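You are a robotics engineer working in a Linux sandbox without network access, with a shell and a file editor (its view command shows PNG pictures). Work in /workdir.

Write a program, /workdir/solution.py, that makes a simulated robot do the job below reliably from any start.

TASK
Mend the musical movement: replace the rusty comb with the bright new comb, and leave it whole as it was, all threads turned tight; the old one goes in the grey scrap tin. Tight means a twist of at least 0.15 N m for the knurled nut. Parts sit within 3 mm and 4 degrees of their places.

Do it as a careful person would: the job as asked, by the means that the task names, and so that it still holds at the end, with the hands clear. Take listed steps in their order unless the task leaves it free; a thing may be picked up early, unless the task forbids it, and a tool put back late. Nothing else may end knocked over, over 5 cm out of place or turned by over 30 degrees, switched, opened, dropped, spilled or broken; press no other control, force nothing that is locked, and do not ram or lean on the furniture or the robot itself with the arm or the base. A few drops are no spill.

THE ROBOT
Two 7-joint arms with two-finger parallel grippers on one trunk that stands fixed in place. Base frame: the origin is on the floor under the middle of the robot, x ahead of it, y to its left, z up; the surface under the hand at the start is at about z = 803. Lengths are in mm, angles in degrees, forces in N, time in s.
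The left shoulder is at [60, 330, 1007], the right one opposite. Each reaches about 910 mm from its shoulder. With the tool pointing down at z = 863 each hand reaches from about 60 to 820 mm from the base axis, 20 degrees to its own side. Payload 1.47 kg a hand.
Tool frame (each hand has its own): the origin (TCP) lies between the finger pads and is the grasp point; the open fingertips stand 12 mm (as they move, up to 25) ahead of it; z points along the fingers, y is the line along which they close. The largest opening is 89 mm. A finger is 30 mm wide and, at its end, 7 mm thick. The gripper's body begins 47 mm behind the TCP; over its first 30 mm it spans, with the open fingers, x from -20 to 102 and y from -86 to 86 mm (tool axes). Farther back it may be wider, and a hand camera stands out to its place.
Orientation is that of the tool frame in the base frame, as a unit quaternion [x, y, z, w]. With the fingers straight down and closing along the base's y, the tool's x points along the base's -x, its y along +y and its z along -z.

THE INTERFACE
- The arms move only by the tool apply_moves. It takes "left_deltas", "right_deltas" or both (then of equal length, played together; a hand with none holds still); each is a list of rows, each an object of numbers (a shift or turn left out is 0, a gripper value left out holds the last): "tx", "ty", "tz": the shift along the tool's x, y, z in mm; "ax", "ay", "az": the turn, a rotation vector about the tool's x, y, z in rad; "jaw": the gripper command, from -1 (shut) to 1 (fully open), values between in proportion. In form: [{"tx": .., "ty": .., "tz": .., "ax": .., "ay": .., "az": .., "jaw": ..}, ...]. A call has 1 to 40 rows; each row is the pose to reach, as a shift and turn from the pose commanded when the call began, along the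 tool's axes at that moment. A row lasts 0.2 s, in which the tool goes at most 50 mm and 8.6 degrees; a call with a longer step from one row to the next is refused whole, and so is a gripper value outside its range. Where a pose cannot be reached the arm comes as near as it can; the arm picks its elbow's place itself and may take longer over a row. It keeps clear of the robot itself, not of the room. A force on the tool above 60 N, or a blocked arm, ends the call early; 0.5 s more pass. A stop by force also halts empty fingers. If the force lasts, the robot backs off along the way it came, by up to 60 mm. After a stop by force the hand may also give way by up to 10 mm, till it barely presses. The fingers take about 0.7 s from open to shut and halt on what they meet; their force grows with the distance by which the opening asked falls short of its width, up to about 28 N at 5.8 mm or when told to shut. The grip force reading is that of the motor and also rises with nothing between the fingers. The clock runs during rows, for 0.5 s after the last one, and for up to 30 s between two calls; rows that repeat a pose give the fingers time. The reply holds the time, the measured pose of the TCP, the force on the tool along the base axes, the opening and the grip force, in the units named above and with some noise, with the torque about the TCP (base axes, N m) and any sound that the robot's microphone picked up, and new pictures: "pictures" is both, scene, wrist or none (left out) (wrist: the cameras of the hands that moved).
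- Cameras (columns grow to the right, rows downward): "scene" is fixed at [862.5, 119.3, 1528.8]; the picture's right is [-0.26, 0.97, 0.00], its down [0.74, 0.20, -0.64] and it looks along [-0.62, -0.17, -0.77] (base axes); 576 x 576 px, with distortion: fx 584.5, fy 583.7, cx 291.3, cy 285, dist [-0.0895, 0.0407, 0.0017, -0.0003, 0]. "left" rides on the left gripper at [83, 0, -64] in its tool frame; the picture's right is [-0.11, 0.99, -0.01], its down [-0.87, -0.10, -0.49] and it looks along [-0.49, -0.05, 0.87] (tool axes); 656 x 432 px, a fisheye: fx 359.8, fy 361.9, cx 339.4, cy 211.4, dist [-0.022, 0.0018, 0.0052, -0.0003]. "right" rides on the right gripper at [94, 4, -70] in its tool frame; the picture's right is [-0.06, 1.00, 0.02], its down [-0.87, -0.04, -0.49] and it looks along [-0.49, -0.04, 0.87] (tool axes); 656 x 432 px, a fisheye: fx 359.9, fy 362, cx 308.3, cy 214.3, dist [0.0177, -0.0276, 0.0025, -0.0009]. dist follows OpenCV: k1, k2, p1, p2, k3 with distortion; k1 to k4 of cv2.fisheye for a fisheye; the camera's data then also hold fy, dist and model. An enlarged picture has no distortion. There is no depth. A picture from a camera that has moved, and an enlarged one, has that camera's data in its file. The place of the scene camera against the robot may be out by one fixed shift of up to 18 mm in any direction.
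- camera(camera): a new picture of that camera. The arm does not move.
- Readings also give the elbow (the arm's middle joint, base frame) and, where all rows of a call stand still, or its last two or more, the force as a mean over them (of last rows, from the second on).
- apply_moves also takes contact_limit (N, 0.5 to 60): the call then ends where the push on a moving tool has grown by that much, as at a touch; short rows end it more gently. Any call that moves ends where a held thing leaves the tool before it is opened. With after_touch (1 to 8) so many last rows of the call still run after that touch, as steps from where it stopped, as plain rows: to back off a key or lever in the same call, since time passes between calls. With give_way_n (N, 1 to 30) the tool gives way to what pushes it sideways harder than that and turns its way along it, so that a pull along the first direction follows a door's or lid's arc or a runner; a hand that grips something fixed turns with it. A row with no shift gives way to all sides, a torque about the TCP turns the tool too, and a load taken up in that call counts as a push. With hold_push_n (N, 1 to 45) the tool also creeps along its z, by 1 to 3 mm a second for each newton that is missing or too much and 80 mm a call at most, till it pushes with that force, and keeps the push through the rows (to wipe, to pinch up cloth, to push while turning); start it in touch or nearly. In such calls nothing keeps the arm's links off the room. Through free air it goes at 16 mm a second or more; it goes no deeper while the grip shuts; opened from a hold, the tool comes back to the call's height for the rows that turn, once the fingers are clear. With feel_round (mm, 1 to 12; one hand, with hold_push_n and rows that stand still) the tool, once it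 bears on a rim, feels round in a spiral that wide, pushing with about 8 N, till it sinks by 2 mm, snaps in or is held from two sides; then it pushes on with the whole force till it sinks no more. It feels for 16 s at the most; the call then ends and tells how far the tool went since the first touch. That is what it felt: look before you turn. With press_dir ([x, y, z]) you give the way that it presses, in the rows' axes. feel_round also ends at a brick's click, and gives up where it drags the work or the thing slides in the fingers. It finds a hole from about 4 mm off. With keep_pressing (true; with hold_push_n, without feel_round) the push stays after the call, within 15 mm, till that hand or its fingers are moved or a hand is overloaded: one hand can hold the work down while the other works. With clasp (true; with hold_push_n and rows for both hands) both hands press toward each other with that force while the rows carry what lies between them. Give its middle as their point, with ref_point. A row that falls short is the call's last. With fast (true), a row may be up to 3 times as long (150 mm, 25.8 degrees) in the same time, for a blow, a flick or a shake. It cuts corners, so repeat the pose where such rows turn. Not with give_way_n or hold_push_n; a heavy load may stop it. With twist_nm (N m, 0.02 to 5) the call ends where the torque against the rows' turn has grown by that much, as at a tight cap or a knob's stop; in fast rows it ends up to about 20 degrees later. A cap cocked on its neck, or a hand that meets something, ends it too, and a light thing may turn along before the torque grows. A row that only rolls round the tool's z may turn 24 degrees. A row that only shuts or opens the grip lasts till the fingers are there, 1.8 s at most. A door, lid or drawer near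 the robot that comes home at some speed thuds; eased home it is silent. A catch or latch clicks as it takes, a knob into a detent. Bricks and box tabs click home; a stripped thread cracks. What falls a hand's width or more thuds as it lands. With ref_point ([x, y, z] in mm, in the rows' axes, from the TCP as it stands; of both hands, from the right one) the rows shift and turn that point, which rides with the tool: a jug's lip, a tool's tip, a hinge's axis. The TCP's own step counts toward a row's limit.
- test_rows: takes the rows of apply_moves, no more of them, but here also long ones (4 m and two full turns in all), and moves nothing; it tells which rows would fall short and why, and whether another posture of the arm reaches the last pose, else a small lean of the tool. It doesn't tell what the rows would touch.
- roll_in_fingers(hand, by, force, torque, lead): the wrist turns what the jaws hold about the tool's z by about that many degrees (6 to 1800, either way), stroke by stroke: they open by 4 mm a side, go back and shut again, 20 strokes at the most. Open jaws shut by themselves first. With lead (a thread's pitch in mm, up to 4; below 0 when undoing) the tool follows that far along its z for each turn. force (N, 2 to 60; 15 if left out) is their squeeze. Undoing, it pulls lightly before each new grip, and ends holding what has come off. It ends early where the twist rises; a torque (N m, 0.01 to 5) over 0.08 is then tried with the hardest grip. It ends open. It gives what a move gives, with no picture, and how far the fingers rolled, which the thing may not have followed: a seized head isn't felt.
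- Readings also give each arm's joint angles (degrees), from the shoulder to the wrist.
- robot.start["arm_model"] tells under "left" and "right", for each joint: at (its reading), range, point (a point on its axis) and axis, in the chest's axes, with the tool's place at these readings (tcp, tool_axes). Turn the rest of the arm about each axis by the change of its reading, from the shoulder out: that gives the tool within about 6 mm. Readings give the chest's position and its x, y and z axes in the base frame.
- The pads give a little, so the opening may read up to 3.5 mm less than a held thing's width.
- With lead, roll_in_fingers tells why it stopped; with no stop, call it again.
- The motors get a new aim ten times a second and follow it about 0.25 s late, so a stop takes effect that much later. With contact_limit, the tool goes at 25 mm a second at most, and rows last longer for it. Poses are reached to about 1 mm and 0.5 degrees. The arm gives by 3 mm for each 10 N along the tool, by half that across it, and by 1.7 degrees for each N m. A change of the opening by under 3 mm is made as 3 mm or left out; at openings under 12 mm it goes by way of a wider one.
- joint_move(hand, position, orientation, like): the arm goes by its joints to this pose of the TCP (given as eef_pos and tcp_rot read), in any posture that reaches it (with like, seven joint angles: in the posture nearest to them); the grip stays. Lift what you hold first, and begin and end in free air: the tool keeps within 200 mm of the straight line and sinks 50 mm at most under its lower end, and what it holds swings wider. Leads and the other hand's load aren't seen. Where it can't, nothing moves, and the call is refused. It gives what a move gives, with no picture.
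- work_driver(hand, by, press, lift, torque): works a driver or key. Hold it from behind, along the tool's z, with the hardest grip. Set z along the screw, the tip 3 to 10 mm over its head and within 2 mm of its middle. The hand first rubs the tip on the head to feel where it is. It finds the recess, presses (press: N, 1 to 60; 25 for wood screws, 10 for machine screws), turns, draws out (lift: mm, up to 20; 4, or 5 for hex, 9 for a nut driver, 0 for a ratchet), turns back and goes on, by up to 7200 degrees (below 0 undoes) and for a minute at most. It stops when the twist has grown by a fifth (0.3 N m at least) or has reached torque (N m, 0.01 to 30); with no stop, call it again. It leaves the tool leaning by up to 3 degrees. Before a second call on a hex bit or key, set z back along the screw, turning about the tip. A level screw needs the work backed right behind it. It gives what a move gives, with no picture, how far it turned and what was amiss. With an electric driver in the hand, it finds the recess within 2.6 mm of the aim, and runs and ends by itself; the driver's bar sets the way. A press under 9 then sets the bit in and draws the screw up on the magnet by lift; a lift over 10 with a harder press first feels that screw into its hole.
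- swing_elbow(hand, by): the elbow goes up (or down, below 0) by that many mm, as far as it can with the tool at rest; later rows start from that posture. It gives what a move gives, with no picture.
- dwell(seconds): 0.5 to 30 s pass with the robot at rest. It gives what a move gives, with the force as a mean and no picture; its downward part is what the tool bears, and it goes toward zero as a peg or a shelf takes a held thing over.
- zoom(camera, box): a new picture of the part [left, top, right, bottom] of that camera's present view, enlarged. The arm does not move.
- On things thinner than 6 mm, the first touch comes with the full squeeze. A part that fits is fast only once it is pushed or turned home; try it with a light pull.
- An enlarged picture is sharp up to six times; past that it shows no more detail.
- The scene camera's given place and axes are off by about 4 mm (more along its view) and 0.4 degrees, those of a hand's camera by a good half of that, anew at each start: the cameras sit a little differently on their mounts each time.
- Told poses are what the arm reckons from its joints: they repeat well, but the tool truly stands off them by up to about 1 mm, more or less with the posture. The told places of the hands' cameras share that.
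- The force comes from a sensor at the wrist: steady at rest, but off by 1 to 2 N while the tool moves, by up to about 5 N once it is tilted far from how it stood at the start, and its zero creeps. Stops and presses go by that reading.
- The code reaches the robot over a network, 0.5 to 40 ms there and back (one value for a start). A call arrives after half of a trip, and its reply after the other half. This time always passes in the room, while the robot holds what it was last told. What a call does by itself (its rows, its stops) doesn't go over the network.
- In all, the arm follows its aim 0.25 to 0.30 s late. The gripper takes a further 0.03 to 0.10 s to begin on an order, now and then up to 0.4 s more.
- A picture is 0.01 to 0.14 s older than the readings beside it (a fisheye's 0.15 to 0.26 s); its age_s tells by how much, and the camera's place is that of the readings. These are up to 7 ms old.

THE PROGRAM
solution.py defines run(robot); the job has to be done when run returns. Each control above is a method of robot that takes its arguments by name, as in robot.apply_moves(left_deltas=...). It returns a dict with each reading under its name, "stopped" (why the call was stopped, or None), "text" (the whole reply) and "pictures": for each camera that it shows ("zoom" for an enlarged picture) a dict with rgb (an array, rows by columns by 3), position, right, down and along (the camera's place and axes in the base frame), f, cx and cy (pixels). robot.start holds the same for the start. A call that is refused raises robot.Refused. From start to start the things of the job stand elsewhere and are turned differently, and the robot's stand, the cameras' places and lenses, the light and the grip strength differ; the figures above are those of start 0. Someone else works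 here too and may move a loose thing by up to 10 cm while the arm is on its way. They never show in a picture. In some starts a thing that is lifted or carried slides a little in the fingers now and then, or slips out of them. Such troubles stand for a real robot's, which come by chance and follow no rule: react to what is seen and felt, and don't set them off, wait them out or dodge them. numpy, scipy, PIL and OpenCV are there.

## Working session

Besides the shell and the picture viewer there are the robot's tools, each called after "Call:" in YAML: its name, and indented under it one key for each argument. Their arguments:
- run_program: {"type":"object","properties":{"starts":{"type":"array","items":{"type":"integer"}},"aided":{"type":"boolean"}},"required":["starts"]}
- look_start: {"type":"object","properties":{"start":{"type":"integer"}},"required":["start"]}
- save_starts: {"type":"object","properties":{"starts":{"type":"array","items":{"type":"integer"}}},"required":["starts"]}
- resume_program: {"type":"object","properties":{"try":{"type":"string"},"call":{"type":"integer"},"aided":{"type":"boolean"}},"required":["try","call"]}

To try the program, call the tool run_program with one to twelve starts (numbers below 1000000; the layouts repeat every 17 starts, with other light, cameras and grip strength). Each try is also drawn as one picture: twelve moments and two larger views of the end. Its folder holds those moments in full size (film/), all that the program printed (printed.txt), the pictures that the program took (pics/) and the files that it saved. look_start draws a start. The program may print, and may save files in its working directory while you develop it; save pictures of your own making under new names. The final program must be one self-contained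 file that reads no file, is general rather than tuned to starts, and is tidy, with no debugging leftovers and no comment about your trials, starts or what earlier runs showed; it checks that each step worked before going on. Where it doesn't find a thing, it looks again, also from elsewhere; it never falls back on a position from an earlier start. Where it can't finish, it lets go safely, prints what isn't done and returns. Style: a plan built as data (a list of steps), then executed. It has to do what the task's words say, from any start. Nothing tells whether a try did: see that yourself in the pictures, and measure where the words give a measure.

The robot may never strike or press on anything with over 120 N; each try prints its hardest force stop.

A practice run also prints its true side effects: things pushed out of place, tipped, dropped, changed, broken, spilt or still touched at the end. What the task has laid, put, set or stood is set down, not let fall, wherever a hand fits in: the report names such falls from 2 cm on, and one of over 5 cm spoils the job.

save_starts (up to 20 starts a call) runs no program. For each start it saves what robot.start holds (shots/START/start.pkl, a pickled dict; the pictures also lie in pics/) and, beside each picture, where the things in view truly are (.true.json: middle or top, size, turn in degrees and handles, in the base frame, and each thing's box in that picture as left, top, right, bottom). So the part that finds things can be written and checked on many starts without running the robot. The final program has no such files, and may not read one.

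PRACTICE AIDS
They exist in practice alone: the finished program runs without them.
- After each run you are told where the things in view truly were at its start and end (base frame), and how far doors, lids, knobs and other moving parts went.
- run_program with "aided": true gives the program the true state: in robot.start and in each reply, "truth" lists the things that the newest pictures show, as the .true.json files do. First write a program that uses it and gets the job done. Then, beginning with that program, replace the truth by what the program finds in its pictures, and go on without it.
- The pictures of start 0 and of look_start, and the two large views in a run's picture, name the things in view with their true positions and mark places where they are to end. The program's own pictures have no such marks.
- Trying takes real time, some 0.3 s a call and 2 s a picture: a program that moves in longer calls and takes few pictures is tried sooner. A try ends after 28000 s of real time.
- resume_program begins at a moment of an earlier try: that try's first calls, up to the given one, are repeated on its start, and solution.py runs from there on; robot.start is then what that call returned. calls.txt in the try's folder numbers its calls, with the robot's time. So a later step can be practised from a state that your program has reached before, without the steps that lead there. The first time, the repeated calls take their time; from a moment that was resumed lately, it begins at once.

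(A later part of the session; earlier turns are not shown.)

Call:
run_program:
  starts: [206,207]
  aided: false

```text
start 206: the program ran to its end; ended at 924 s after 495 calls; force stops 0; side effects: none; picture: runs/031_start206/film.png
truly, at the start (base frame, mm): bright new comb middle [497.0, 59.0, 811.0], turned -177.0 degrees; brass clamp bar middle [539.0, -29.0, 859.0], turned -179.0 degrees; clear dust cover middle [539.0, -52.0, 867.0], turned -179.0 degrees; knurled nut middle [564.0, -28.0, 871.0], turned -59.0 degrees; knurled nut middle [513.0, -29.0, 869.0], turned -179.0 degrees; rusty comb middle [539.0, -38.0, 849.0], turned -179.0 degrees; scrap tin top [345.0, -70.0, 810.0], turned -172.0 degrees; lighter trigger middle [384.0, -237.0, 836.0], slid to -0.0 (shut 0.0, open 3.0); grey scrap tin middle [345.0, -70.0, 816.0], turned -172.0 degrees; long gas lighter middle [352.0, -237.0, 818.0], turned -180.0 degrees; musical movement middle [539.0, -52.0, 839.0], turned -179.0 degrees; plant jug middle [603.0, -230.0, 866.0], turned -77.0 degrees; candle snuffer middle [403.0, -325.0, 825.0], turned -173.0 degrees; pillar candle middle [522.0, -407.0, 855.0], turned 180.0 degrees; music box crank middle [615.0, -291.0, 830.0], turned to -0.0 degrees (shut 0.0, open 360.0)
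truly, at the end (base frame, mm): bright new comb middle [537.0, -40.0, 849.0], turned -178.0 degrees; brass clamp bar middle [537.0, -30.0, 859.0], turned -178.0 degrees; clear dust cover middle [538.0, -53.0, 867.0], turned -178.0 degrees; knurled nut middle [563.0, -29.0, 869.0], turned 26.0 degrees; knurled nut middle [511.0, -30.0, 869.0], turned 69.0 degrees; rusty comb middle [350.0, -77.0, 815.0], turned -172.0 degrees; scrap tin top [346.0, -69.0, 810.0], turned -172.0 degrees; pillar candle middle [334.0, -512.0, 842.0], turned -119.0 degrees; candle snuffer middle [403.0, -325.0, 825.0], turned -173.0 degrees; pillar candle middle [522.0, -407.0, 855.0], turned 180.0 degrees; lighter trigger middle [384.0, -237.0, 836.0], slid to -0.0 (shut 0.0, open 3.0); long gas lighter middle [352.0, -237.0, 818.0], turned -180.0 degrees
truly, parts that move: lighter trigger slides from 0 (shut) to 3 (open) mm: -0 at the start, -0 to -0 on the way, -0 at the end; music box crank turns from 0 (shut) to 360 (open) degrees: -0 at the start, -0 to -0 on the way, -0 at the end; music box lid turns from 0 (shut) to 100 (open) degrees: -0 at the start, -0 to -0 on the way, -0 at the end; typewriter stop key slides from 0 (shut) to 11 (open) mm: -0 at the start, -0 to -0 on the way, -0 at the end; typewriter P key slides from 0 (shut) to 11 (open) mm: -0 at the start, -0 to -0 on the way, -0 at the end; typewriter L key slides from 0 (shut) to 11 (open) mm: -0 at the start, -0 to -0 on the way, -0 at the end; typewriter 0 key slides from 0 (shut) to 11 (open) mm: -0 at the start, -0 to -0 on the way, -0 at the end; typewriter comma key slides from 0 (shut) to 11 (open) mm: -0 at the start, -0 to -0 on the way, -0 at the end
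The movement is mended.

start 207: the program ran to its end; ended at 840 s after 468 calls; force stops 0; side effects: none; picture: runs/031_start207/film.png
truly, at the start (base frame, mm): bright new comb middle [357.0, -69.0, 805.0], turned 51.0 degrees; brass clamp bar middle [554.0, -139.0, 854.0], turned -173.0 degrees; clear dust cover middle [557.0, -163.0, 862.0], turned -173.0 degrees; knurled nut middle [581.0, -136.0, 865.0], turned 121.0 degrees; knurled nut middle [528.0, -142.0, 864.0], turned -173.0 degrees; rusty comb middle [555.0, -149.0, 844.0], turned -173.0 degrees; scrap tin top [351.0, -179.0, 803.0], turned 173.0 degrees; lighter trigger middle [381.0, -290.0, 829.0], slid to -0.0 (shut 0.0, open 3.0); long gas lighter middle [351.0, -282.0, 811.0], turned 166.0 degrees; plant jug middle [553.0, -383.0, 859.0], turned -75.0 degrees; grey scrap tin middle [351.0, -179.0, 810.0], turned 173.0 degrees; musical movement middle [557.0, -163.0, 834.0], turned -173.0 degrees; candle snuffer middle [361.0, -436.0, 818.0], turned 147.0 degrees; pillar candle middle [360.0, -555.0, 847.0], turned -162.0 degrees; music box crank middle [641.0, -418.0, 823.0], turned to -0.0 degrees (shut 0.0, open 360.0); pillar candle middle [277.0, -550.0, 837.0], turned -152.0 degrees
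truly, at the end (base frame, mm): bright new comb middle [553.0, -149.0, 844.0], turned -172.0 degrees; brass clamp bar middle [553.0, -139.0, 854.0], turned -172.0 degrees; clear dust cover middle [554.0, -163.0, 862.0], turned -172.0 degrees; knurled nut middle [578.0, -135.0, 864.0], turned -174.0 degrees; knurled nut middle [525.0, -142.0, 864.0], turned 153.0 degrees; rusty comb middle [355.0, -183.0, 809.0], turned 173.0 degrees; scrap tin top [351.0, -179.0, 803.0], turned 173.0 degrees; pillar candle middle [360.0, -555.0, 847.0], turned -162.0 degrees; pillar candle middle [277.0, -550.0, 837.0], turned -152.0 degrees; candle snuffer middle [361.0, -436.0, 818.0], turned 147.0 degrees; lighter trigger middle [381.0, -290.0, 829.0], slid to -0.0 (shut 0.0, open 3.0); long gas lighter middle [351.0, -282.0, 811.0], turned 166.0 degrees; plant jug middle [553.0, -383.0, 859.0], turned -75.0 degrees; grey scrap tin middle [351.0, -179.0, 810.0], turned 173.0 degrees
truly, parts that move: lighter trigger slides from 0 (shut) to 3 (open) mm: -0 at the start, -0 to -0 on the way, -0 at the end; music box crank turns from 0 (shut) to 360 (open) degrees: -0 at the start, -0 to -0 on the way, -0 at the end; music box lid turns from 0 (shut) to 100 (open) degrees: -0 at the start, -0 to -0 on the way, -0 at the end; typewriter stop key slides from 0 (shut) to 12 (open) mm: -0 at the start, -0 to -0 on the way, -0 at the end; typewriter comma key slides from 0 (shut) to 12 (open) mm: -0 at the start, -0 to -0 on the way, -0 at the end; typewriter L key slides from 0 (shut) to 12 (open) mm: -0 at the start, -0 to -0 on the way, -0 at the end; typewriter P key slides from 0 (shut) to 12 (open) mm: -0 at the start, -0 to -0 on the way, -0 at the end
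The movement is mended.
```

```bash
cd /workdir/dev; cmp final_031.py ../solution.py && echo same
```

```text
same
```

Call:
run_program:
  starts: [208,209,210,211,212,213,214,215,216,217,218,219]
  aided: false

```text
start 208: the program ran to its end; ended at 903 s after 463 calls; force stops 0; side effects: none; picture: runs/032_start208/film.png
truly, at the start (base frame, mm): bright new comb middle [636.0, -98.0, 801.0], turned 4.0 degrees; brass clamp bar middle [597.0, -190.0, 851.0], turned 152.0 degrees; clear dust cover middle [586.0, -211.0, 860.0], turned 152.0 degrees; knurled nut middle [622.0, -202.0, 863.0], turned 38.0 degrees; knurled nut middle [573.0, -177.0, 861.0], turned 152.0 degrees; rusty comb middle [592.0, -199.0, 841.0], turned 152.0 degrees; scrap tin top [374.0, -134.0, 798.0], turned 169.0 degrees; lighter trigger middle [383.0, -301.0, 825.0], slid to -0.0 (shut 0.0, open 3.0); long gas lighter middle [352.0, -295.0, 807.0], turned 168.0 degrees; candle snuffer middle [381.0, -403.0, 812.0], turned 141.0 degrees; plant jug middle [540.0, -418.0, 855.0], turned -115.0 degrees; pillar candle middle [361.0, -545.0, 845.0], turned 143.0 degrees; grey scrap tin middle [374.0, -134.0, 805.0], turned 169.0 degrees; pillar candle middle [250.0, -592.0, 828.0], turned 141.0 degrees; music box crank middle [580.0, -478.0, 818.0], turned to -0.0 degrees (shut 0.0, open 360.0); musical movement middle [586.0, -211.0, 830.0], turned 152.0 degrees
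truly, at the end (base frame, mm): bright new comb middle [592.0, -199.0, 841.0], turned 153.0 degrees; brass clamp bar middle [595.0, -190.0, 851.0], turned 153.0 degrees; clear dust cover middle [584.0, -211.0, 860.0], turned 153.0 degrees; knurled nut middle [621.0, -202.0, 861.0], turned 180.0 degrees; knurled nut middle [572.0, -177.0, 861.0], turned 87.0 degrees; rusty comb middle [371.0, -135.0, 804.0], turned 170.0 degrees; scrap tin top [374.0, -134.0, 798.0], turned 169.0 degrees; pillar candle middle [361.0, -545.0, 845.0], turned 143.0 degrees; lighter trigger middle [383.0, -301.0, 825.0], slid to -0.0 (shut 0.0, open 3.0); candle snuffer middle [381.0, -403.0, 812.0], turned 141.0 degrees; pillar candle middle [250.0, -592.0, 828.0], turned 141.0 degrees; long gas lighter middle [352.0, -295.0, 807.0], turned 168.0 degrees; plant jug middle [540.0, -418.0, 855.0], turned -115.0 degrees; music box crank middle [580.0, -478.0, 818.0], turned to -0.0 degrees (shut 0.0, open 360.0)
truly, parts that move: lighter trigger slides from 0 (shut) to 3 (open) mm: -0 at the start, -0 to -0 on the way, -0 at the end; music box crank turns from 0 (shut) to 360 (open) degrees: -0 at the start, -0 to -0 on the way, -0 at the end; music box lid turns from 0 (shut) to 100 (open) degrees: -0 at the start, -0 to -0 on the way, -0 at the end; typewriter carriage slides from 0 (shut) to 137 (open) mm: 0 at the start, 0 to 0 on the way, 0 at the end; typewriter P key slides from 0 (shut) to 12 (open) mm: -0 at the start, -0 to -0 on the way, -0 at the end; typewriter 0 key slides from 0 (shut) to 12 (open) mm: -0 at the start, -0 to -0 on the way, -0 at the end; typewriter O key slides from 0 (shut) to 12 (open) mm: -0 at the start, -0 to -0 on the way, -0 at the end; typewriter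 9 key slides from 0 (shut) to 12 (open) mm: -0 at the start, -0 to -0 on the way, -0 at the end
The movement is mended.

start 209: the program ran to its end; ended at 3440 s after 1287 calls; force stops 0; side effects: none; picture: runs/032_start209/film.png
truly, at the start (base frame, mm): bright new comb middle [559.0, 122.0, 812.0], turned -136.0 degrees; brass clamp bar middle [596.0, 23.0, 862.0], turned -135.0 degrees; clear dust cover middle [614.0, 6.0, 870.0], turned -135.0 degrees; knurled nut middle [615.0, 43.0, 872.0], turned -135.0 degrees; knurled nut middle [577.0, 4.0, 873.0], turned 69.0 degrees; rusty comb middle [604.0, 16.0, 852.0], turned -135.0 degrees; scrap tin top [469.0, -141.0, 810.0], turned 133.0 degrees; grey scrap tin middle [469.0, -141.0, 817.0], turned 133.0 degrees; musical movement middle [614.0, 6.0, 841.0], turned -135.0 degrees; lighter trigger middle [575.0, -235.0, 837.0], slid to -0.0 (shut 0.0, open 3.0); long gas lighter middle [554.0, -259.0, 818.0], turned -131.0 degrees; plant jug middle [749.0, -128.0, 867.0], turned -61.0 degrees
truly, at the end (base frame, mm): bright new comb middle [616.0, 2.0, 844.0], turned -134.0 degrees; brass clamp bar middle [456.0, -5.0, 810.0], turned -134.0 degrees; clear dust cover middle [779.0, 83.0, 848.0], turned -51.0 degrees; knurled nut middle [720.0, 216.0, 813.0], turned -141.0 degrees; knurled nut middle [660.0, 163.0, 813.0], turned 117.0 degrees; rusty comb middle [471.0, -135.0, 816.0], turned -48.0 degrees; scrap tin top [469.0, -141.0, 810.0], turned 133.0 degrees
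truly, parts that move: lighter trigger slides from 0 (shut) to 3 (open) mm: -0 at the start, -0 to -0 on the way, -0 at the end; music box lid turns from 0 (shut) to 100 (open) degrees: -0 at the start, -0 to -0 on the way, -0 at the end; music box crank turns from 0 (shut) to 360 (open) degrees: -0 at the start, -0 to -0 on the way, -0 at the end; typewriter stop key slides from 0 (shut) to 11 (open) mm: -0 at the start, -0 to -0 on the way, -0 at the end; typewriter comma key slides from 0 (shut) to 11 (open) mm: -0 at the start, -0 to -0 on the way, -0 at the end; typewriter L key slides from 0 (shut) to 11 (open) mm: -0 at the start, -0 to -0 on the way, -0 at the end; typewriter P key slides from 0 (shut) to 11 (open) mm: -0 at the start, -0 to -0 on the way, -0 at the end; typewriter M key slides from 0 (shut) to 11 (open) mm: -0 at the start, -0 to -0 on the way, -0 at the end
fit the new comb: the new comb slipped out of the fingers
fit the new comb: the fingers met something on their way to the new comb
fit the new comb: the new comb slipped out of the fingers
fit the new comb: the new comb is not to be seen
fit the new comb: the new comb is not to be seen
fit the new comb: the new comb is not to be seen
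fit the new comb: the new comb is not to be seen
Not done: fit the new comb; put the clamp bar back; put the second nut on its stud; tighten the second nut; put the first nut on its stud; tighten the first nut; put the cover back; take the hands away

start 210: the program ran to its end; ended at 824 s after 457 calls; force stops 0; side effects: none; picture: runs/032_start210/film.png
truly, at the start (base frame, mm): bright new comb middle [373.0, 141.0, 803.0], turned -92.0 degrees; brass clamp bar middle [571.0, 115.0, 853.0], turned -158.0 degrees; clear dust cover middle [580.0, 92.0, 861.0], turned -158.0 degrees; knurled nut middle [596.0, 125.0, 865.0], turned -167.0 degrees; knurled nut middle [545.0, 105.0, 864.0], turned 68.0 degrees; rusty comb middle [574.0, 105.0, 843.0], turned -158.0 degrees; scrap tin top [385.0, 13.0, 801.0], turned 175.0 degrees; lighter trigger middle [437.0, -72.0, 827.0], slid to -0.0 (shut 0.0, open 3.0); long gas lighter middle [406.0, -79.0, 809.0], turned -168.0 degrees; candle snuffer middle [475.0, -221.0, 816.0], turned -158.0 degrees; plant jug middle [605.0, -67.0, 857.0], turned -99.0 degrees; pillar candle middle [530.0, -296.0, 851.0], turned -155.0 degrees; grey scrap tin middle [385.0, 13.0, 808.0], turned 175.0 degrees; music box crank middle [679.0, -208.0, 821.0], turned to -0.0 degrees (shut 0.0, open 360.0); musical movement middle [580.0, 92.0, 832.0], turned -158.0 degrees; music box lid middle [756.0, -120.0, 874.0], turned to -0.0 degrees (shut 0.0, open 100.0)
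truly, at the end (base frame, mm): bright new comb middle [572.0, 106.0, 843.0], turned -157.0 degrees; brass clamp bar middle [568.0, 115.0, 853.0], turned -157.0 degrees; clear dust cover middle [576.0, 93.0, 861.0], turned -158.0 degrees; knurled nut middle [593.0, 126.0, 863.0], turned 141.0 degrees; knurled nut middle [543.0, 105.0, 863.0], turned 81.0 degrees; rusty comb middle [383.0, 6.0, 807.0], turned -170.0 degrees; scrap tin top [385.0, 13.0, 801.0], turned 175.0 degrees; pillar candle middle [442.0, -428.0, 832.0], turned -133.0 degrees; pillar candle middle [530.0, -296.0, 851.0], turned -155.0 degrees; candle snuffer middle [475.0, -221.0, 816.0], turned -158.0 degrees
truly, parts that move: lighter trigger slides from 0 (shut) to 3 (open) mm: -0 at the start, -0 to -0 on the way, -0 at the end; music box crank turns from 0 (shut) to 360 (open) degrees: -0 at the start, -0 to -0 on the way, -0 at the end; music box lid turns from 0 (shut) to 100 (open) degrees: -0 at the start, -0 to -0 on the way, -0 at the end; typewriter space bar slides from 0 (shut) to 10 (open) mm: -0 at the start, -0 to -0 on the way, -0 at the end; typewriter V key slides from 0 (shut) to 12 (open) mm: -0 at the start, -0 to -0 on the way, -0 at the end; typewriter C key slides from 0 (shut) to 12 (open) mm: -0 at the start, -0 to -0 on the way, -0 at the end; typewriter B key slides from 0 (shut) to 12 (open) mm: -0 at the start, -0 to -0 on the way, -0 at the end
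The movement is mended.

start 211: the program ran to its end; ended at 963 s after 541 calls; force stops 0; side effects: none; picture: runs/032_start211/film.png
truly, at the start (base frame, mm): bright new comb middle [508.0, -32.0, 806.0], turned -118.0 degrees; brass clamp bar middle [643.0, 77.0, 856.0], turned -113.0 degrees; clear dust cover middle [665.0, 67.0, 865.0], turned -113.0 degrees; knurled nut middle [654.0, 102.0, 867.0], turned -180.0 degrees; knurled nut middle [633.0, 52.0, 867.0], turned -113.0 degrees; rusty comb middle [652.0, 73.0, 846.0], turned -113.0 degrees; scrap tin top [587.0, -126.0, 804.0], turned 46.0 degrees; grey scrap tin middle [587.0, -126.0, 811.0], turned 46.0 degrees; lighter trigger middle [722.0, -191.0, 831.0], slid to -0.0 (shut 0.0, open 3.0); long gas lighter middle [701.0, -214.0, 813.0], turned -132.0 degrees; musical movement middle [665.0, 67.0, 836.0], turned -113.0 degrees
truly, at the end (base frame, mm): bright new comb middle [652.0, 75.0, 846.0], turned -113.0 degrees; brass clamp bar middle [643.0, 79.0, 856.0], turned -113.0 degrees; clear dust cover middle [666.0, 70.0, 865.0], turned -113.0 degrees; knurled nut middle [654.0, 104.0, 867.0], turned -22.0 degrees; knurled nut middle [632.0, 54.0, 867.0], turned 160.0 degrees; rusty comb middle [592.0, -124.0, 810.0], turned -134.0 degrees; scrap tin top [587.0, -126.0, 804.0], turned 46.0 degrees
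truly, parts that move: lighter trigger slides from 0 (shut) to 3 (open) mm: -0 at the start, -0 to -0 on the way, -0 at the end; music box crank turns from 0 (shut) to 360 (open) degrees: -0 at the start, -0 to -0 on the way, -0 at the end; music box lid turns from 0 (shut) to 100 (open) degrees: -0 at the start, -0 to -0 on the way, -0 at the end; typewriter stop key slides from 0 (shut) to 12 (open) mm: -0 at the start, -0 to -0 on the way, -0 at the end; typewriter comma key slides from 0 (shut) to 12 (open) mm: -0 at the start, -0 to -0 on the way, -0 at the end; typewriter L key slides from 0 (shut) to 12 (open) mm: -0 at the start, -0 to -0 on the way, -0 at the end; typewriter M key slides from 0 (shut) to 12 (open) mm: -0 at the start, -0 to -0 on the way, -0 at the end
The movement is mended.

start 212: the program ran to its end; ended at 924 s after 495 calls; force stops 0; side effects: none; picture: runs/032_start212/film.png
truly, at the start (base frame, mm): bright new comb middle [448.0, 48.0, 813.0], turned 7.0 degrees; brass clamp bar middle [675.0, 58.0, 862.0], turned -156.0 degrees; clear dust cover middle [685.0, 36.0, 871.0], turned -156.0 degrees; knurled nut middle [700.0, 69.0, 873.0], turned -156.0 degrees; knurled nut middle [651.0, 47.0, 873.0], turned 174.0 degrees; rusty comb middle [679.0, 49.0, 853.0], turned -156.0 degrees; scrap tin top [506.0, -73.0, 811.0], turned -171.0 degrees; lighter trigger middle [521.0, -193.0, 837.0], slid to -0.0 (shut 0.0, open 3.0); grey scrap tin middle [506.0, -73.0, 818.0], turned -171.0 degrees; long gas lighter middle [489.0, -198.0, 819.0], turned -170.0 degrees; musical movement middle [685.0, 36.0, 842.0], turned -156.0 degrees
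truly, at the end (base frame, mm): bright new comb middle [667.0, 54.0, 853.0], turned -157.0 degrees; brass clamp bar middle [663.0, 63.0, 862.0], turned -157.0 degrees; clear dust cover middle [673.0, 41.0, 871.0], turned -156.0 degrees; knurled nut middle [687.0, 74.0, 873.0], turned 103.0 degrees; knurled nut middle [638.0, 53.0, 873.0], turned -106.0 degrees; rusty comb middle [505.0, -77.0, 817.0], turned -171.0 degrees; scrap tin top [507.0, -74.0, 811.0], turned -171.0 degrees; lighter trigger middle [521.0, -193.0, 837.0], slid to -0.0 (shut 0.0, open 3.0)
truly, parts that move: lighter trigger slides from 0 (shut) to 3 (open) mm: -0 at the start, -0 to -0 on the way, -0 at the end; music box crank turns from 0 (shut) to 360 (open) degrees: -0 at the start, -0 to -0 on the way, -0 at the end; music box lid turns from 0 (shut) to 100 (open) degrees: -0 at the start, -0 to -0 on the way, -0 at the end
The movement is mended.

start 213: the program ran to its end; ended at 861 s after 468 calls; force stops 0; side effects: none; picture: runs/032_start213/film.png
truly, at the start (base frame, mm): bright new comb middle [327.0, 55.0, 808.0], turned 160.0 degrees; brass clamp bar middle [553.0, 13.0, 855.0], turned -174.0 degrees; clear dust cover middle [556.0, -10.0, 864.0], turned -174.0 degrees; knurled nut middle [579.0, 16.0, 865.0], turned -174.0 degrees; knurled nut middle [527.0, 10.0, 866.0], turned -14.0 degrees; rusty comb middle [554.0, 3.0, 846.0], turned -174.0 degrees; scrap tin top [347.0, -52.0, 806.0], turned 179.0 degrees; lighter trigger middle [382.0, -181.0, 832.0], slid to -0.0 (shut 0.0, open 3.0); long gas lighter middle [351.0, -182.0, 814.0], turned -178.0 degrees; grey scrap tin middle [347.0, -52.0, 812.0], turned 179.0 degrees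; candle snuffer middle [369.0, -257.0, 820.0], turned 177.0 degrees; plant jug middle [551.0, -213.0, 862.0], turned -105.0 degrees; pillar candle middle [365.0, -353.0, 849.0], turned -158.0 degrees; musical movement middle [556.0, -10.0, 836.0], turned -174.0 degrees; music box crank middle [606.0, -288.0, 826.0], turned to -0.0 degrees (shut 0.0, open 360.0); pillar candle middle [336.0, -447.0, 835.0], turned 158.0 degrees
truly, at the end (base frame, mm): bright new comb middle [553.0, 4.0, 846.0], turned -173.0 degrees; brass clamp bar middle [552.0, 14.0, 855.0], turned -173.0 degrees; clear dust cover middle [554.0, -10.0, 864.0], turned -173.0 degrees; knurled nut middle [578.0, 17.0, 865.0], turned 165.0 degrees; knurled nut middle [526.0, 11.0, 865.0], turned 48.0 degrees; rusty comb middle [352.0, -54.0, 811.0], turned 179.0 degrees; scrap tin top [347.0, -52.0, 806.0], turned 179.0 degrees; pillar candle middle [365.0, -353.0, 849.0], turned -158.0 degrees; pillar candle middle [336.0, -447.0, 835.0], turned 158.0 degrees; candle snuffer middle [369.0, -257.0, 820.0], turned 177.0 degrees; lighter trigger middle [382.0, -181.0, 832.0], slid to -0.0 (shut 0.0, open 3.0); long gas lighter middle [351.0, -182.0, 814.0], turned -178.0 degrees; plant jug middle [551.0, -213.0, 862.0], turned -105.0 degrees
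truly, parts that move: lighter trigger slides from 0 (shut) to 3 (open) mm: -0 at the start, -0 to -0 on the way, -0 at the end; music box crank turns from 0 (shut) to 360 (open) degrees: -0 at the start, -0 to -0 on the way, -0 at the end; music box lid turns from 0 (shut) to 100 (open) degrees: -0 at the start, -0 to -0 on the way, -0 at the end; typewriter 0 key slides from 0 (shut) to 11 (open) mm: -0 at the start, -0 to -0 on the way, -0 at the end; typewriter P key slides from 0 (shut) to 11 (open) mm: -0 at the start, -0 to -0 on the way, -0 at the end; typewriter stop key slides from 0 (shut) to 11 (open) mm: -0 at the start, -0 to -0 on the way, -0 at the end; typewriter L key slides from 0 (shut) to 11 (open) mm: -0 at the start, -0 to -0 on the way, -0 at the end; typewriter comma key slides from 0 (shut) to 11 (open) mm: -0 at the start, -0 to -0 on the way, -0 at the end
The movement is mended.

start 214: the program ran to its end; ended at 919 s after 480 calls; force stops 0; side effects: none; picture: runs/032_start214/film.png
truly, at the start (base frame, mm): bright new comb middle [413.0, -7.0, 805.0], turned 157.0 degrees; brass clamp bar middle [563.0, -53.0, 853.0], turned 165.0 degrees; clear dust cover middle [557.0, -76.0, 861.0], turned 165.0 degrees; knurled nut middle [588.0, -60.0, 864.0], turned -91.0 degrees; knurled nut middle [537.0, -47.0, 864.0], turned -33.0 degrees; rusty comb middle [560.0, -63.0, 843.0], turned 165.0 degrees; scrap tin top [362.0, -106.0, 803.0], turned 169.0 degrees; plant jug middle [546.0, -282.0, 860.0], turned -108.0 degrees; lighter trigger middle [381.0, -238.0, 830.0], slid to -0.0 (shut 0.0, open 3.0); pillar candle middle [407.0, -431.0, 850.0], turned 144.0 degrees; candle snuffer middle [358.0,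 -334.0, 819.0], turned 162.0 degrees; long gas lighter middle [351.0, -228.0, 812.0], turned 162.0 degrees; music box crank middle [589.0, -438.0, 824.0], turned to -0.0 degrees (shut 0.0, open 360.0); pillar candle middle [284.0, -477.0, 834.0], turned 132.0 degrees; music box lid middle [695.0, -381.0, 879.0], turned to -0.0 degrees (shut 0.0, open 100.0); grey scrap tin middle [362.0, -106.0, 810.0], turned 169.0 degrees
truly, at the end (base frame, mm): bright new comb middle [559.0, -64.0, 843.0], turned 166.0 degrees; brass clamp bar middle [561.0, -54.0, 853.0], turned 165.0 degrees; clear dust cover middle [555.0, -76.0, 861.0], turned 165.0 degrees; knurled nut middle [586.0, -60.0, 863.0], turned -153.0 degrees; knurled nut middle [536.0, -47.0, 863.0], turned -91.0 degrees; rusty comb middle [367.0, -110.0, 809.0], turned 168.0 degrees; scrap tin top [362.0, -106.0, 803.0], turned 169.0 degrees; pillar candle middle [407.0, -431.0, 850.0], turned 144.0 degrees; pillar candle middle [284.0, -477.0, 834.0], turned 132.0 degrees; candle snuffer middle [358.0, -334.0, 819.0], turned 162.0 degrees; lighter trigger middle [381.0, -238.0, 830.0], slid to -0.0 (shut 0.0, open 3.0); long gas lighter middle [351.0, -228.0, 812.0], turned 162.0 degrees; plant jug middle [546.0, -282.0, 860.0], turned -108.0 degrees; music box crank middle [589.0, -438.0, 824.0], turned to -0.0 degrees (shut 0.0, open 360.0)
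truly, parts that move: lighter trigger slides from 0 (shut) to 3 (open) mm: -0 at the start, -0 to -0 on the way, -0 at the end; music box crank turns from 0 (shut) to 360 (open) degrees: -0 at the start, -0 to -0 on the way, -0 at the end; music box lid turns from 0 (shut) to 100 (open) degrees: -0 at the start, -0 to -0 on the way, -0 at the end; typewriter stop key slides from 0 (shut) to 11 (open) mm: -0 at the start, -0 to -0 on the way, -0 at the end; typewriter comma key slides from 0 (shut) to 11 (open) mm: -0 at the start, -0 to -0 on the way, -0 at the end; typewriter L key slides from 0 (shut) to 11 (open) mm: -0 at the start, -0 to -0 on the way, -0 at the end; typewriter M key slides from 0 (shut) to 11 (open) mm: -0 at the start, -0 to -0 on the way, -0 at the end; typewriter space bar slides from 0 (shut) to 9 (open) mm: -0 at the start, -0 to -0 on the way, -0 at the end
The movement is mended.

start 215: the program ran to its end; ended at 877 s after 453 calls; force stops 0; side effects: none; picture: runs/032_start215/film.png
truly, at the start (base frame, mm): bright new comb middle [384.0, 65.0, 800.0], turned -129.0 degrees; brass clamp bar middle [566.0, -21.0, 849.0], turned -167.0 degrees; clear dust cover middle [571.0, -44.0, 857.0], turned -167.0 degrees; knurled nut middle [591.0, -15.0, 860.0], turned 79.0 degrees; knurled nut middle [540.0, -27.0, 860.0], turned -21.0 degrees; rusty comb middle [568.0, -30.0, 839.0], turned -167.0 degrees; scrap tin top [371.0, -43.0, 799.0], turned 163.0 degrees; lighter trigger middle [390.0, -149.0, 825.0], slid to -0.0 (shut 0.0, open 3.0); long gas lighter middle [359.0, -143.0, 807.0], turned 169.0 degrees; grey scrap tin middle [371.0, -43.0, 805.0], turned 163.0 degrees; plant jug middle [575.0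, -209.0, 855.0], turned -106.0 degrees; candle snuffer middle [378.0, -333.0, 813.0], turned -157.0 degrees; musical movement middle [571.0, -44.0, 829.0], turned -167.0 degrees; pillar candle middle [395.0, -433.0, 842.0], turned 151.0 degrees; pillar candle middle [330.0, -486.0, 828.0], turned -156.0 degrees; music box crank middle [627.0, -344.0, 820.0], turned to -0.0 degrees (shut 0.0, open 360.0)
truly, at the end (base frame, mm): bright new comb middle [567.0, -31.0, 839.0], turned -167.0 degrees; brass clamp bar middle [565.0, -20.0, 849.0], turned -167.0 degrees; clear dust cover middle [570.0, -44.0, 857.0], turned -167.0 degrees; knurled nut middle [590.0, -15.0, 859.0], turned -76.0 degrees; knurled nut middle [539.0, -27.0, 859.0], turned -174.0 degrees; rusty comb middle [379.0, -49.0, 804.0], turned 178.0 degrees; scrap tin top [371.0, -43.0, 799.0], turned 163.0 degrees; pillar candle middle [395.0, -433.0, 842.0], turned 151.0 degrees; pillar candle middle [330.0, -486.0, 828.0], turned -156.0 degrees; candle snuffer middle [378.0, -333.0, 813.0], turned -157.0 degrees; lighter trigger middle [390.0, -149.0, 825.0], slid to -0.0 (shut 0.0, open 3.0)
truly, parts that move: lighter trigger slides from 0 (shut) to 3 (open) mm: -0 at the start, -0 to -0 on the way, -0 at the end; music box crank turns from 0 (shut) to 360 (open) degrees: -0 at the start, -0 to -0 on the way, -0 at the end; music box lid turns from 0 (shut) to 100 (open) degrees: -0 at the start, -0 to -0 on the way, -0 at the end; typewriter carriage slides from 0 (shut) to 145 (open) mm: 0 at the start, 0 to 0 on the way, 0 at the end; typewriter 0 key slides from 0 (shut) to 12 (open) mm: -0 at the start, -0 to -0 on the way, -0 at the end; typewriter P key slides from 0 (shut) to 12 (open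) mm: -0 at the start, -0 to -0 on the way, -0 at the end
The movement is mended.

start 216: the program ran to its end; ended at 839 s after 447 calls; force stops 0; side effects: none; picture: runs/032_start216/film.png
truly, at the start (base frame, mm): bright new comb middle [492.0, -64.0, 797.0], turned -96.0 degrees; brass clamp bar middle [662.0, 114.0, 845.0], turned -116.0 degrees; clear dust cover middle [683.0, 104.0, 854.0], turned -116.0 degrees; knurled nut middle [674.0, 138.0, 857.0], turned -100.0 degrees; knurled nut middle [650.0, 90.0, 856.0], turned 100.0 degrees; rusty comb middle [671.0, 110.0, 836.0], turned -116.0 degrees; scrap tin top [597.0, -114.0, 795.0], turned -131.0 degrees; grey scrap tin middle [597.0, -114.0, 801.0], turned -131.0 degrees; musical movement middle [683.0, 104.0, 825.0], turned -116.0 degrees
truly, at the end (base frame, mm): bright new comb middle [670.0, 111.0, 836.0], turned -117.0 degrees; brass clamp bar middle [662.0, 116.0, 845.0], turned -117.0 degrees; clear dust cover middle [682.0, 104.0, 854.0], turned -117.0 degrees; knurled nut middle [673.0, 139.0, 856.0], turned 139.0 degrees; knurled nut middle [648.0, 91.0, 856.0], turned -79.0 degrees; rusty comb middle [595.0, -120.0, 800.0], turned -131.0 degrees; scrap tin top [597.0, -114.0, 795.0], turned -131.0 degrees
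truly, parts that move: lighter trigger slides from 0 (shut) to 3 (open) mm: -0 at the start, -0 to -0 on the way, -0 at the end; music box lid turns from 0 (shut) to 100 (open) degrees: -0 at the start, -0 to -0 on the way, -0 at the end; music box crank turns from 0 (shut) to 360 (open) degrees: -0 at the start, -0 to -0 on the way, -0 at the end; typewriter stop key slides from 0 (shut) to 12 (open) mm: -0 at the start, -0 to -0 on the way, -0 at the end; typewriter P key slides from 0 (shut) to 12 (open) mm: -0 at the start, -0 to -0 on the way, -0 at the end; typewriter L key slides from 0 (shut) to 12 (open) mm: -0 at the start, -0 to -0 on the way, -0 at the end; typewriter comma key slides from 0 (shut) to 12 (open) mm: -0 at the start, -0 to -0 on the way, -0 at the end
The movement is mended.

start 217: the program ran to its end; ended at 875 s after 491 calls; force stops 0; side effects: none; picture: runs/032_start217/film.png
truly, at the start (base frame, mm): bright new comb middle [580.0, -140.0, 807.0], turned -89.0 degrees; brass clamp bar middle [640.0, 98.0, 858.0], turned -104.0 degrees; clear dust cover middle [664.0, 92.0, 867.0], turned -104.0 degrees; knurled nut middle [647.0, 125.0, 869.0], turned 24.0 degrees; knurled nut middle [633.0, 71.0, 869.0], turned -104.0 degrees; rusty comb middle [650.0, 96.0, 848.0], turned -104.0 degrees; scrap tin top [685.0, -133.0, 805.0], turned -83.0 degrees; musical movement middle [664.0, 92.0, 837.0], turned -104.0 degrees
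truly, at the end (base frame, mm): bright new comb middle [649.0, 97.0, 848.0], turned -105.0 degrees; brass clamp bar middle [639.0, 99.0, 858.0], turned -105.0 degrees; clear dust cover middle [663.0, 93.0, 867.0], turned -104.0 degrees; knurled nut middle [646.0, 127.0, 869.0], turned -85.0 degrees; knurled nut middle [632.0, 73.0, 869.0], turned -110.0 degrees; rusty comb middle [685.0, -133.0, 811.0], turned -88.0 degrees; scrap tin top [685.0, -133.0, 805.0], turned -83.0 degrees
truly, parts that move: lighter trigger slides from 0 (shut) to 3 (open) mm: -0 at the start, -0 to -0 on the way, -0 at the end; music box lid turns from 0 (shut) to 100 (open) degrees: -0 at the start, -0 to -0 on the way, -0 at the end; music box crank turns from 0 (shut) to 360 (open) degrees: -0 at the start, -0 to -0 on the way, -0 at the end; typewriter space bar slides from 0 (shut) to 10 (open) mm: -0 at the start, -0 to -0 on the way, -0 at the end; typewriter C key slides from 0 (shut) to 12 (open) mm: -0 at the start, -0 to -0 on the way, -0 at the end; typewriter V key slides from 0 (shut) to 12 (open) mm: -0 at the start, -0 to -0 on the way, -0 at the end; typewriter X key slides from 0 (shut) to 12 (open) mm: -0 at the start, -0 to -0 on the way, -0 at the end; typewriter B key slides from 0 (shut) to 12 (open) mm: -0 at the start, -0 to -0 on the way, -0 at the end
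The movement is mended.

start 218: the program ran to its end; ended at 838 s after 437 calls; force stops 0; side effects: none; picture: runs/032_start218/film.png
truly, at the start (base frame, mm): bright new comb middle [367.0, 65.0, 803.0], turned 149.0 degrees; brass clamp bar middle [591.0, -31.0, 851.0], turned 164.0 degrees; clear dust cover middle [584.0, -53.0, 859.0], turned 164.0 degrees; knurled nut middle [616.0, -38.0, 862.0], turned -169.0 degrees; knurled nut middle [566.0, -24.0, 861.0], turned -66.0 degrees; rusty comb middle [588.0, -40.0, 841.0], turned 164.0 degrees; scrap tin top [388.0, -46.0, 801.0], turned -180.0 degrees; lighter trigger middle [384.0, -215.0, 828.0], slid to -0.0 (shut 0.0, open 3.0); long gas lighter middle [353.0, -209.0, 809.0], turned 168.0 degrees; grey scrap tin middle [388.0, -46.0, 807.0], turned -180.0 degrees; candle snuffer middle [388.0, -306.0, 814.0], turned 177.0 degrees; plant jug middle [591.0, -226.0, 858.0], turned -68.0 degrees; pillar candle middle [412.0, -407.0, 847.0], turned 145.0 degrees; musical movement middle [584.0, -53.0, 831.0], turned 164.0 degrees; music box crank middle [603.0, -278.0, 822.0], turned to -0.0 degrees (shut 0.0, open 360.0)
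truly, at the end (base frame, mm): bright new comb middle [587.0, -39.0, 841.0], turned 165.0 degrees; brass clamp bar middle [590.0, -30.0, 850.0], turned 165.0 degrees; clear dust cover middle [583.0, -53.0, 859.0], turned 165.0 degrees; knurled nut middle [614.0, -37.0, 861.0], turned 62.0 degrees; knurled nut middle [564.0, -24.0, 861.0], turned 45.0 degrees; rusty comb middle [389.0, -48.0, 807.0], turned 0.0 degrees; scrap tin top [388.0, -46.0, 801.0], turned -180.0 degrees; pillar candle middle [412.0, -407.0, 847.0], turned 145.0 degrees; pillar candle middle [297.0, -511.0, 831.0], turned 156.0 degrees; candle snuffer middle [388.0, -306.0, 814.0], turned 177.0 degrees; lighter trigger middle [384.0, -215.0, 828.0], slid to -0.0 (shut 0.0, open 3.0); long gas lighter middle [353.0, -209.0, 809.0], turned 168.0 degrees
truly, parts that move: lighter trigger slides from 0 (shut) to 3 (open) mm: -0 at the start, -0 to -0 on the way, -0 at the end; music box crank turns from 0 (shut) to 360 (open) degrees: -0 at the start, -0 to -0 on the way, -0 at the end; music box lid turns from 0 (shut) to 100 (open) degrees: -0 at the start, -0 to -0 on the way, -0 at the end; typewriter stop key slides from 0 (shut) to 12 (open) mm: -0 at the start, -0 to -0 on the way, -0 at the end; typewriter P key slides from 0 (shut) to 12 (open) mm: -0 at the start, -0 to -0 on the way, -0 at the end; typewriter L key slides from 0 (shut) to 12 (open) mm: -0 at the start, -0 to -0 on the way, -0 at the end; typewriter comma key slides from 0 (shut) to 12 (open) mm: -0 at the start, -0 to -0 on the way, -0 at the end; typewriter 0 key slides from 0 (shut) to 12 (open) mm: -0 at the start, -0 to -0 on the way, -0 at the end
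The movement is mended.

start 219: the program ran to its end; ended at 572 s after 281 calls; force stops 0; side effects: none; picture: runs/032_start219/film.png
truly, at the start (base frame, mm): bright new comb middle [378.0, 29.0, 810.0], turned -30.0 degrees; brass clamp bar middle [598.0, -38.0, 857.0], turned -176.0 degrees; clear dust cover middle [600.0, -61.0, 865.0], turned -176.0 degrees; knurled nut middle [624.0, -36.0, 867.0], turned -176.0 degrees; knurled nut middle [572.0, -40.0, 867.0], turned -176.0 degrees; rusty comb middle [599.0, -48.0, 848.0], turned -176.0 degrees; scrap tin top [392.0, -99.0, 808.0], turned 174.0 degrees; lighter trigger middle [418.0, -237.0, 834.0], slid to -0.0 (shut 0.0, open 3.0); long gas lighter middle [387.0, -239.0, 816.0], turned -177.0 degrees; grey scrap tin middle [392.0, -99.0, 815.0], turned 174.0 degrees; candle snuffer middle [405.0, -337.0, 823.0], turned 159.0 degrees; plant jug middle [597.0, -268.0, 864.0], turned -58.0 degrees; musical movement middle [600.0, -61.0, 837.0], turned -176.0 degrees; pillar candle middle [485.0, -484.0, 851.0], turned 110.0 degrees; pillar candle middle [269.0, -523.0, 837.0], turned 137.0 degrees
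truly, at the end (base frame, mm): bright new comb middle [600.0, -61.0, 845.0], turned -175.0 degrees; brass clamp bar middle [461.0, 1.0, 808.0], turned -152.0 degrees; clear dust cover middle [738.0, -174.0, 844.0], turned -152.0 degrees; knurled nut middle [545.0, 37.0, 811.0], turned -148.0 degrees; knurled nut middle [485.0, -100.0, 811.0], turned 125.0 degrees; rusty comb middle [398.0, -107.0, 813.0], turned 174.0 degrees; scrap tin top [392.0, -99.0, 808.0], turned 174.0 degrees; pillar candle middle [269.0, -523.0, 837.0], turned 137.0 degrees; pillar candle middle [485.0, -484.0, 851.0], turned 110.0 degrees; candle snuffer middle [405.0, -337.0, 823.0], turned 159.0 degrees; lighter trigger middle [418.0, -237.0, 834.0], slid to -0.0 (shut 0.0, open 3.0); long gas lighter middle [387.0, -239.0, 816.0], turned -177.0 degrees; plant jug middle [597.0, -268.0, 864.0], turned -58.0 degrees
truly, parts that move: lighter trigger slides from 0 (shut) to 3 (open) mm: -0 at the start, -0 to -0 on the way, -0 at the end; music box crank turns from 0 (shut) to 360 (open) degrees: -0 at the start, -0 to -0 on the way, -0 at the end; music box lid turns from 0 (shut) to 100 (open) degrees: -0 at the start, -0 to -0 on the way, -0 at the end; typewriter stop key slides from 0 (shut) to 12 (open) mm: -0 at the start, -0 to -0 on the way, -0 at the end; typewriter space bar slides from 0 (shut) to 10 (open) mm: -0 at the start, -0 to -0 on the way, -0 at the end
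fit the new comb: the new comb slipped out of the fingers
fit the new comb: the new comb lies where the fingers cannot take it
fit the new comb: the new comb lies where the fingers cannot take it
fit the new comb: the new comb lies where the fingers cannot take it
fit the new comb: the new comb lies where the fingers cannot take it
fit the new comb: the new comb lies where the fingers cannot take it
fit the new comb: the new comb lies where the fingers cannot take it
Not done: fit the new comb; put the clamp bar back; put the second nut on its stud; tighten the second nut; put the first nut on its stud; tighten the first nut; put the cover back; take the hands away
```

```bash
cd /workdir; ls runs | tail -20; ls runs/032_start209 runs/032_start219; cat runs/032_start209/printed.txt; echo ----; cat runs/032_start219/printed.txt; cmp solution.py dev/final_031.py && echo same
```

```text
030_start199
030_start201
030_start202
030_start203
030_start204
030_start205
031_start206
031_start207
032_start208
032_start209
032_start210
032_start211
032_start212
032_start213
032_start214
032_start215
032_start216
032_start217
032_start218
032_start219
runs/032_start209:
calls.txt
film
film.png
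pics
printed.txt
solution.py

runs/032_start219:
calls.txt
film
film.png
pics
printed.txt
solution.py
fit the new comb: the new comb slipped out of the fingers
fit the new comb: the fingers met something on their way to the new comb
fit the new comb: the new comb slipped out of the fingers
fit the new comb: the new comb is not to be seen
fit the new comb: the new comb is not to be seen
fit the new comb: the new comb is not to be seen
fit the new comb: the new comb is not to be seen
Not done: fit the new comb; put the clamp bar back; put the second nut on its stud; tighten the second nut; put the first nut on its stud; tighten the first nut; put the cover back; take the hands away
----
fit the new comb: the new comb slipped out of the fingers
fit the new comb: the new comb lies where the fingers cannot take it
fit the new comb: the new comb lies where the fingers cannot take it
fit the new comb: the new comb lies where the fingers cannot take it
fit the new comb: the new comb lies where the fingers cannot take it
fit the new comb: the new comb lies where the fingers cannot take it
fit the new comb: the new comb lies where the fingers cannot take it
Not done: fit the new comb; put the clamp bar back; put the second nut on its stud; tighten the second nut; put the first nut on its stud; tighten the first nut; put the cover back; take the hands away
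same
```

View /workdir/runs/032_start219/film.png

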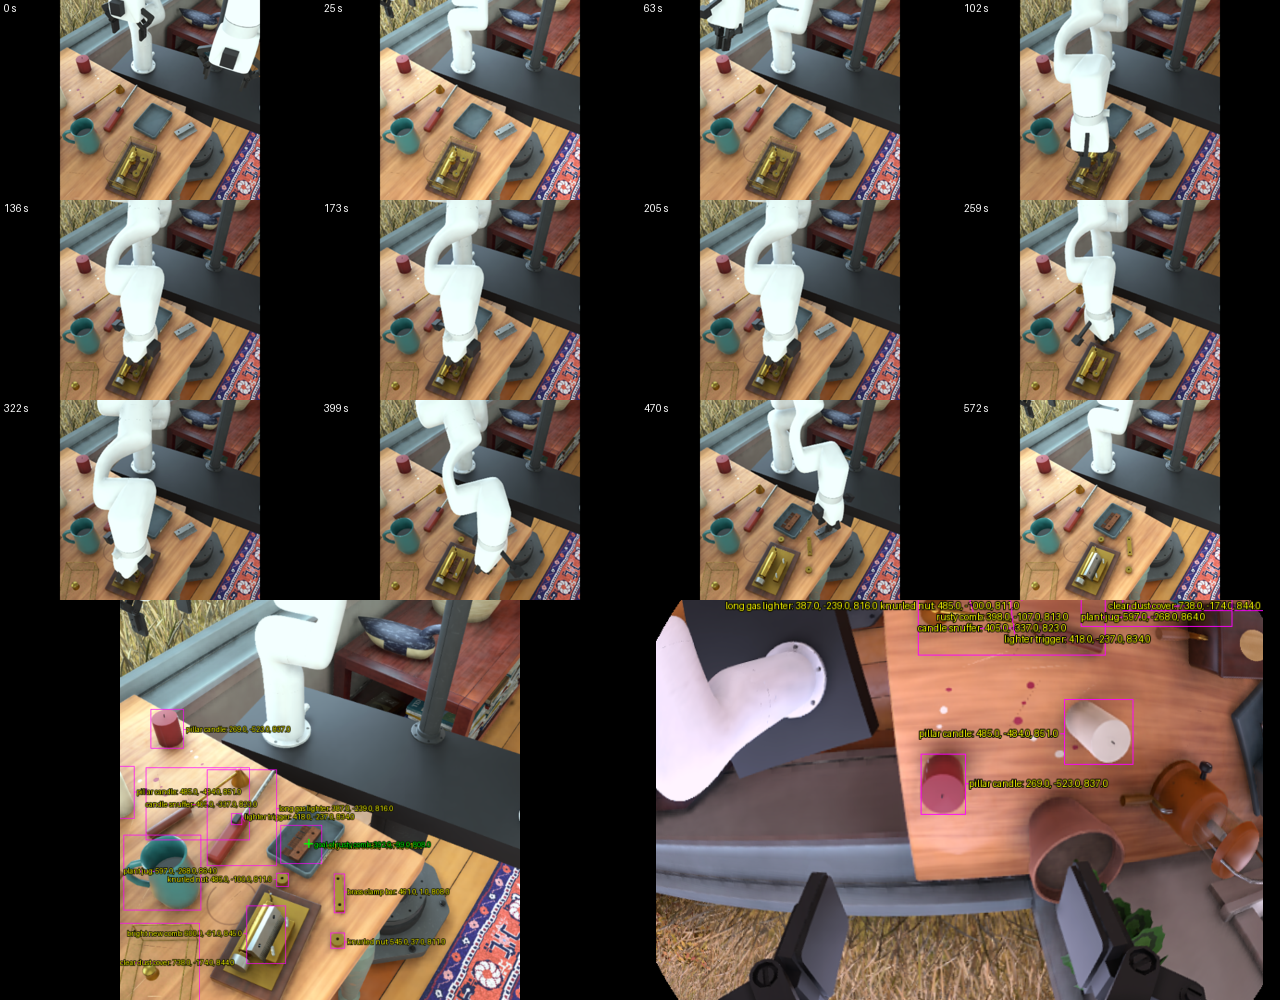

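```bash
cd /workdir; ls runs/032_start219/pics | grep png | tail -32 | tr '\n' ' '; echo; tail -62 runs/032_start219/calls.txt | cut -c1-170
```

```text
017_left.png 025_right.png 028_right.png 030_right.png 032_right.png 041_zoom.png 045_zoom.png 050_zoom.png 060_zoom.png 064_zoom.png 140_zoom.png 149_zoom.png 152_zoom.png 226_zoom.png 234_zoom.png 238_zoom.png 242_zoom.png 251_zoom.png 253_zoom.png 256_zoom.png 267_zoom.png 270_zoom.png 277_zoom.png 279_zoom.png 283_zoom.png 288_zoom.png 295_zoom.png 298_zoom.png 302_zoom.png 305_zoom.png 308_zoom.png 312_zoom.png 
220 432.3 s apply_moves
221 432.3 s zoom
222 434.0 s apply_moves
223 436.7 s apply_moves
224 437.6 s apply_moves
225 438.6 s apply_moves
226 439.5 s apply_moves
227 440.5 s apply_moves
228 441.4 s apply_moves
229 442.3 s apply_moves
230 443.3 s apply_moves
231 443.3 s zoom
232 446.3 s apply_moves
233 450.5 s apply_moves
234 450.5 s zoom
235 452.6 s apply_moves
236 453.8 s apply_moves
237 456.6 s apply_moves
238 457.5 s apply_moves
239 458.4 s apply_moves
240 460.4 s apply_moves
241 460.4 s zoom
242 463.8 s apply_moves
243 463.8 s zoom
244 464.7 s apply_moves
245 469.8 s apply_moves
246 469.8 s zoom
247 471.2 s apply_moves
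248 473.7 s apply_moves
249 474.7 s apply_moves
250 475.6 s apply_moves
251 475.6 s zoom
252 476.7 s apply_moves
253 482.1 s apply_moves
254 483.3 s apply_moves
255 485.2 s apply_moves
256 488.2 s apply_moves
257 489.3 s apply_moves
258 489.4 s zoom
259 493.7 s apply_moves
260 494.5 s apply_moves
261 494.5 s zoom
262 501.3 s apply_moves
263 502.0 s apply_moves
264 502.0 s zoom
265 515.8 s apply_moves
266 516.5 s apply_moves
267 516.5 s zoom
268 520.9 s apply_moves
269 521.6 s apply_moves
270 521.6 s zoom
271 528.5 s apply_moves
272 529.2 s apply_moves
273 529.2 s zoom
274 539.8 s apply_moves
275 545.3 s apply_moves
276 550.7 s apply_moves
277 556.2 s apply_moves
278 561.6 s apply_moves
279 566.9 s apply_moves
280 568.2 s apply_moves
281 572.1 s apply_moves
```

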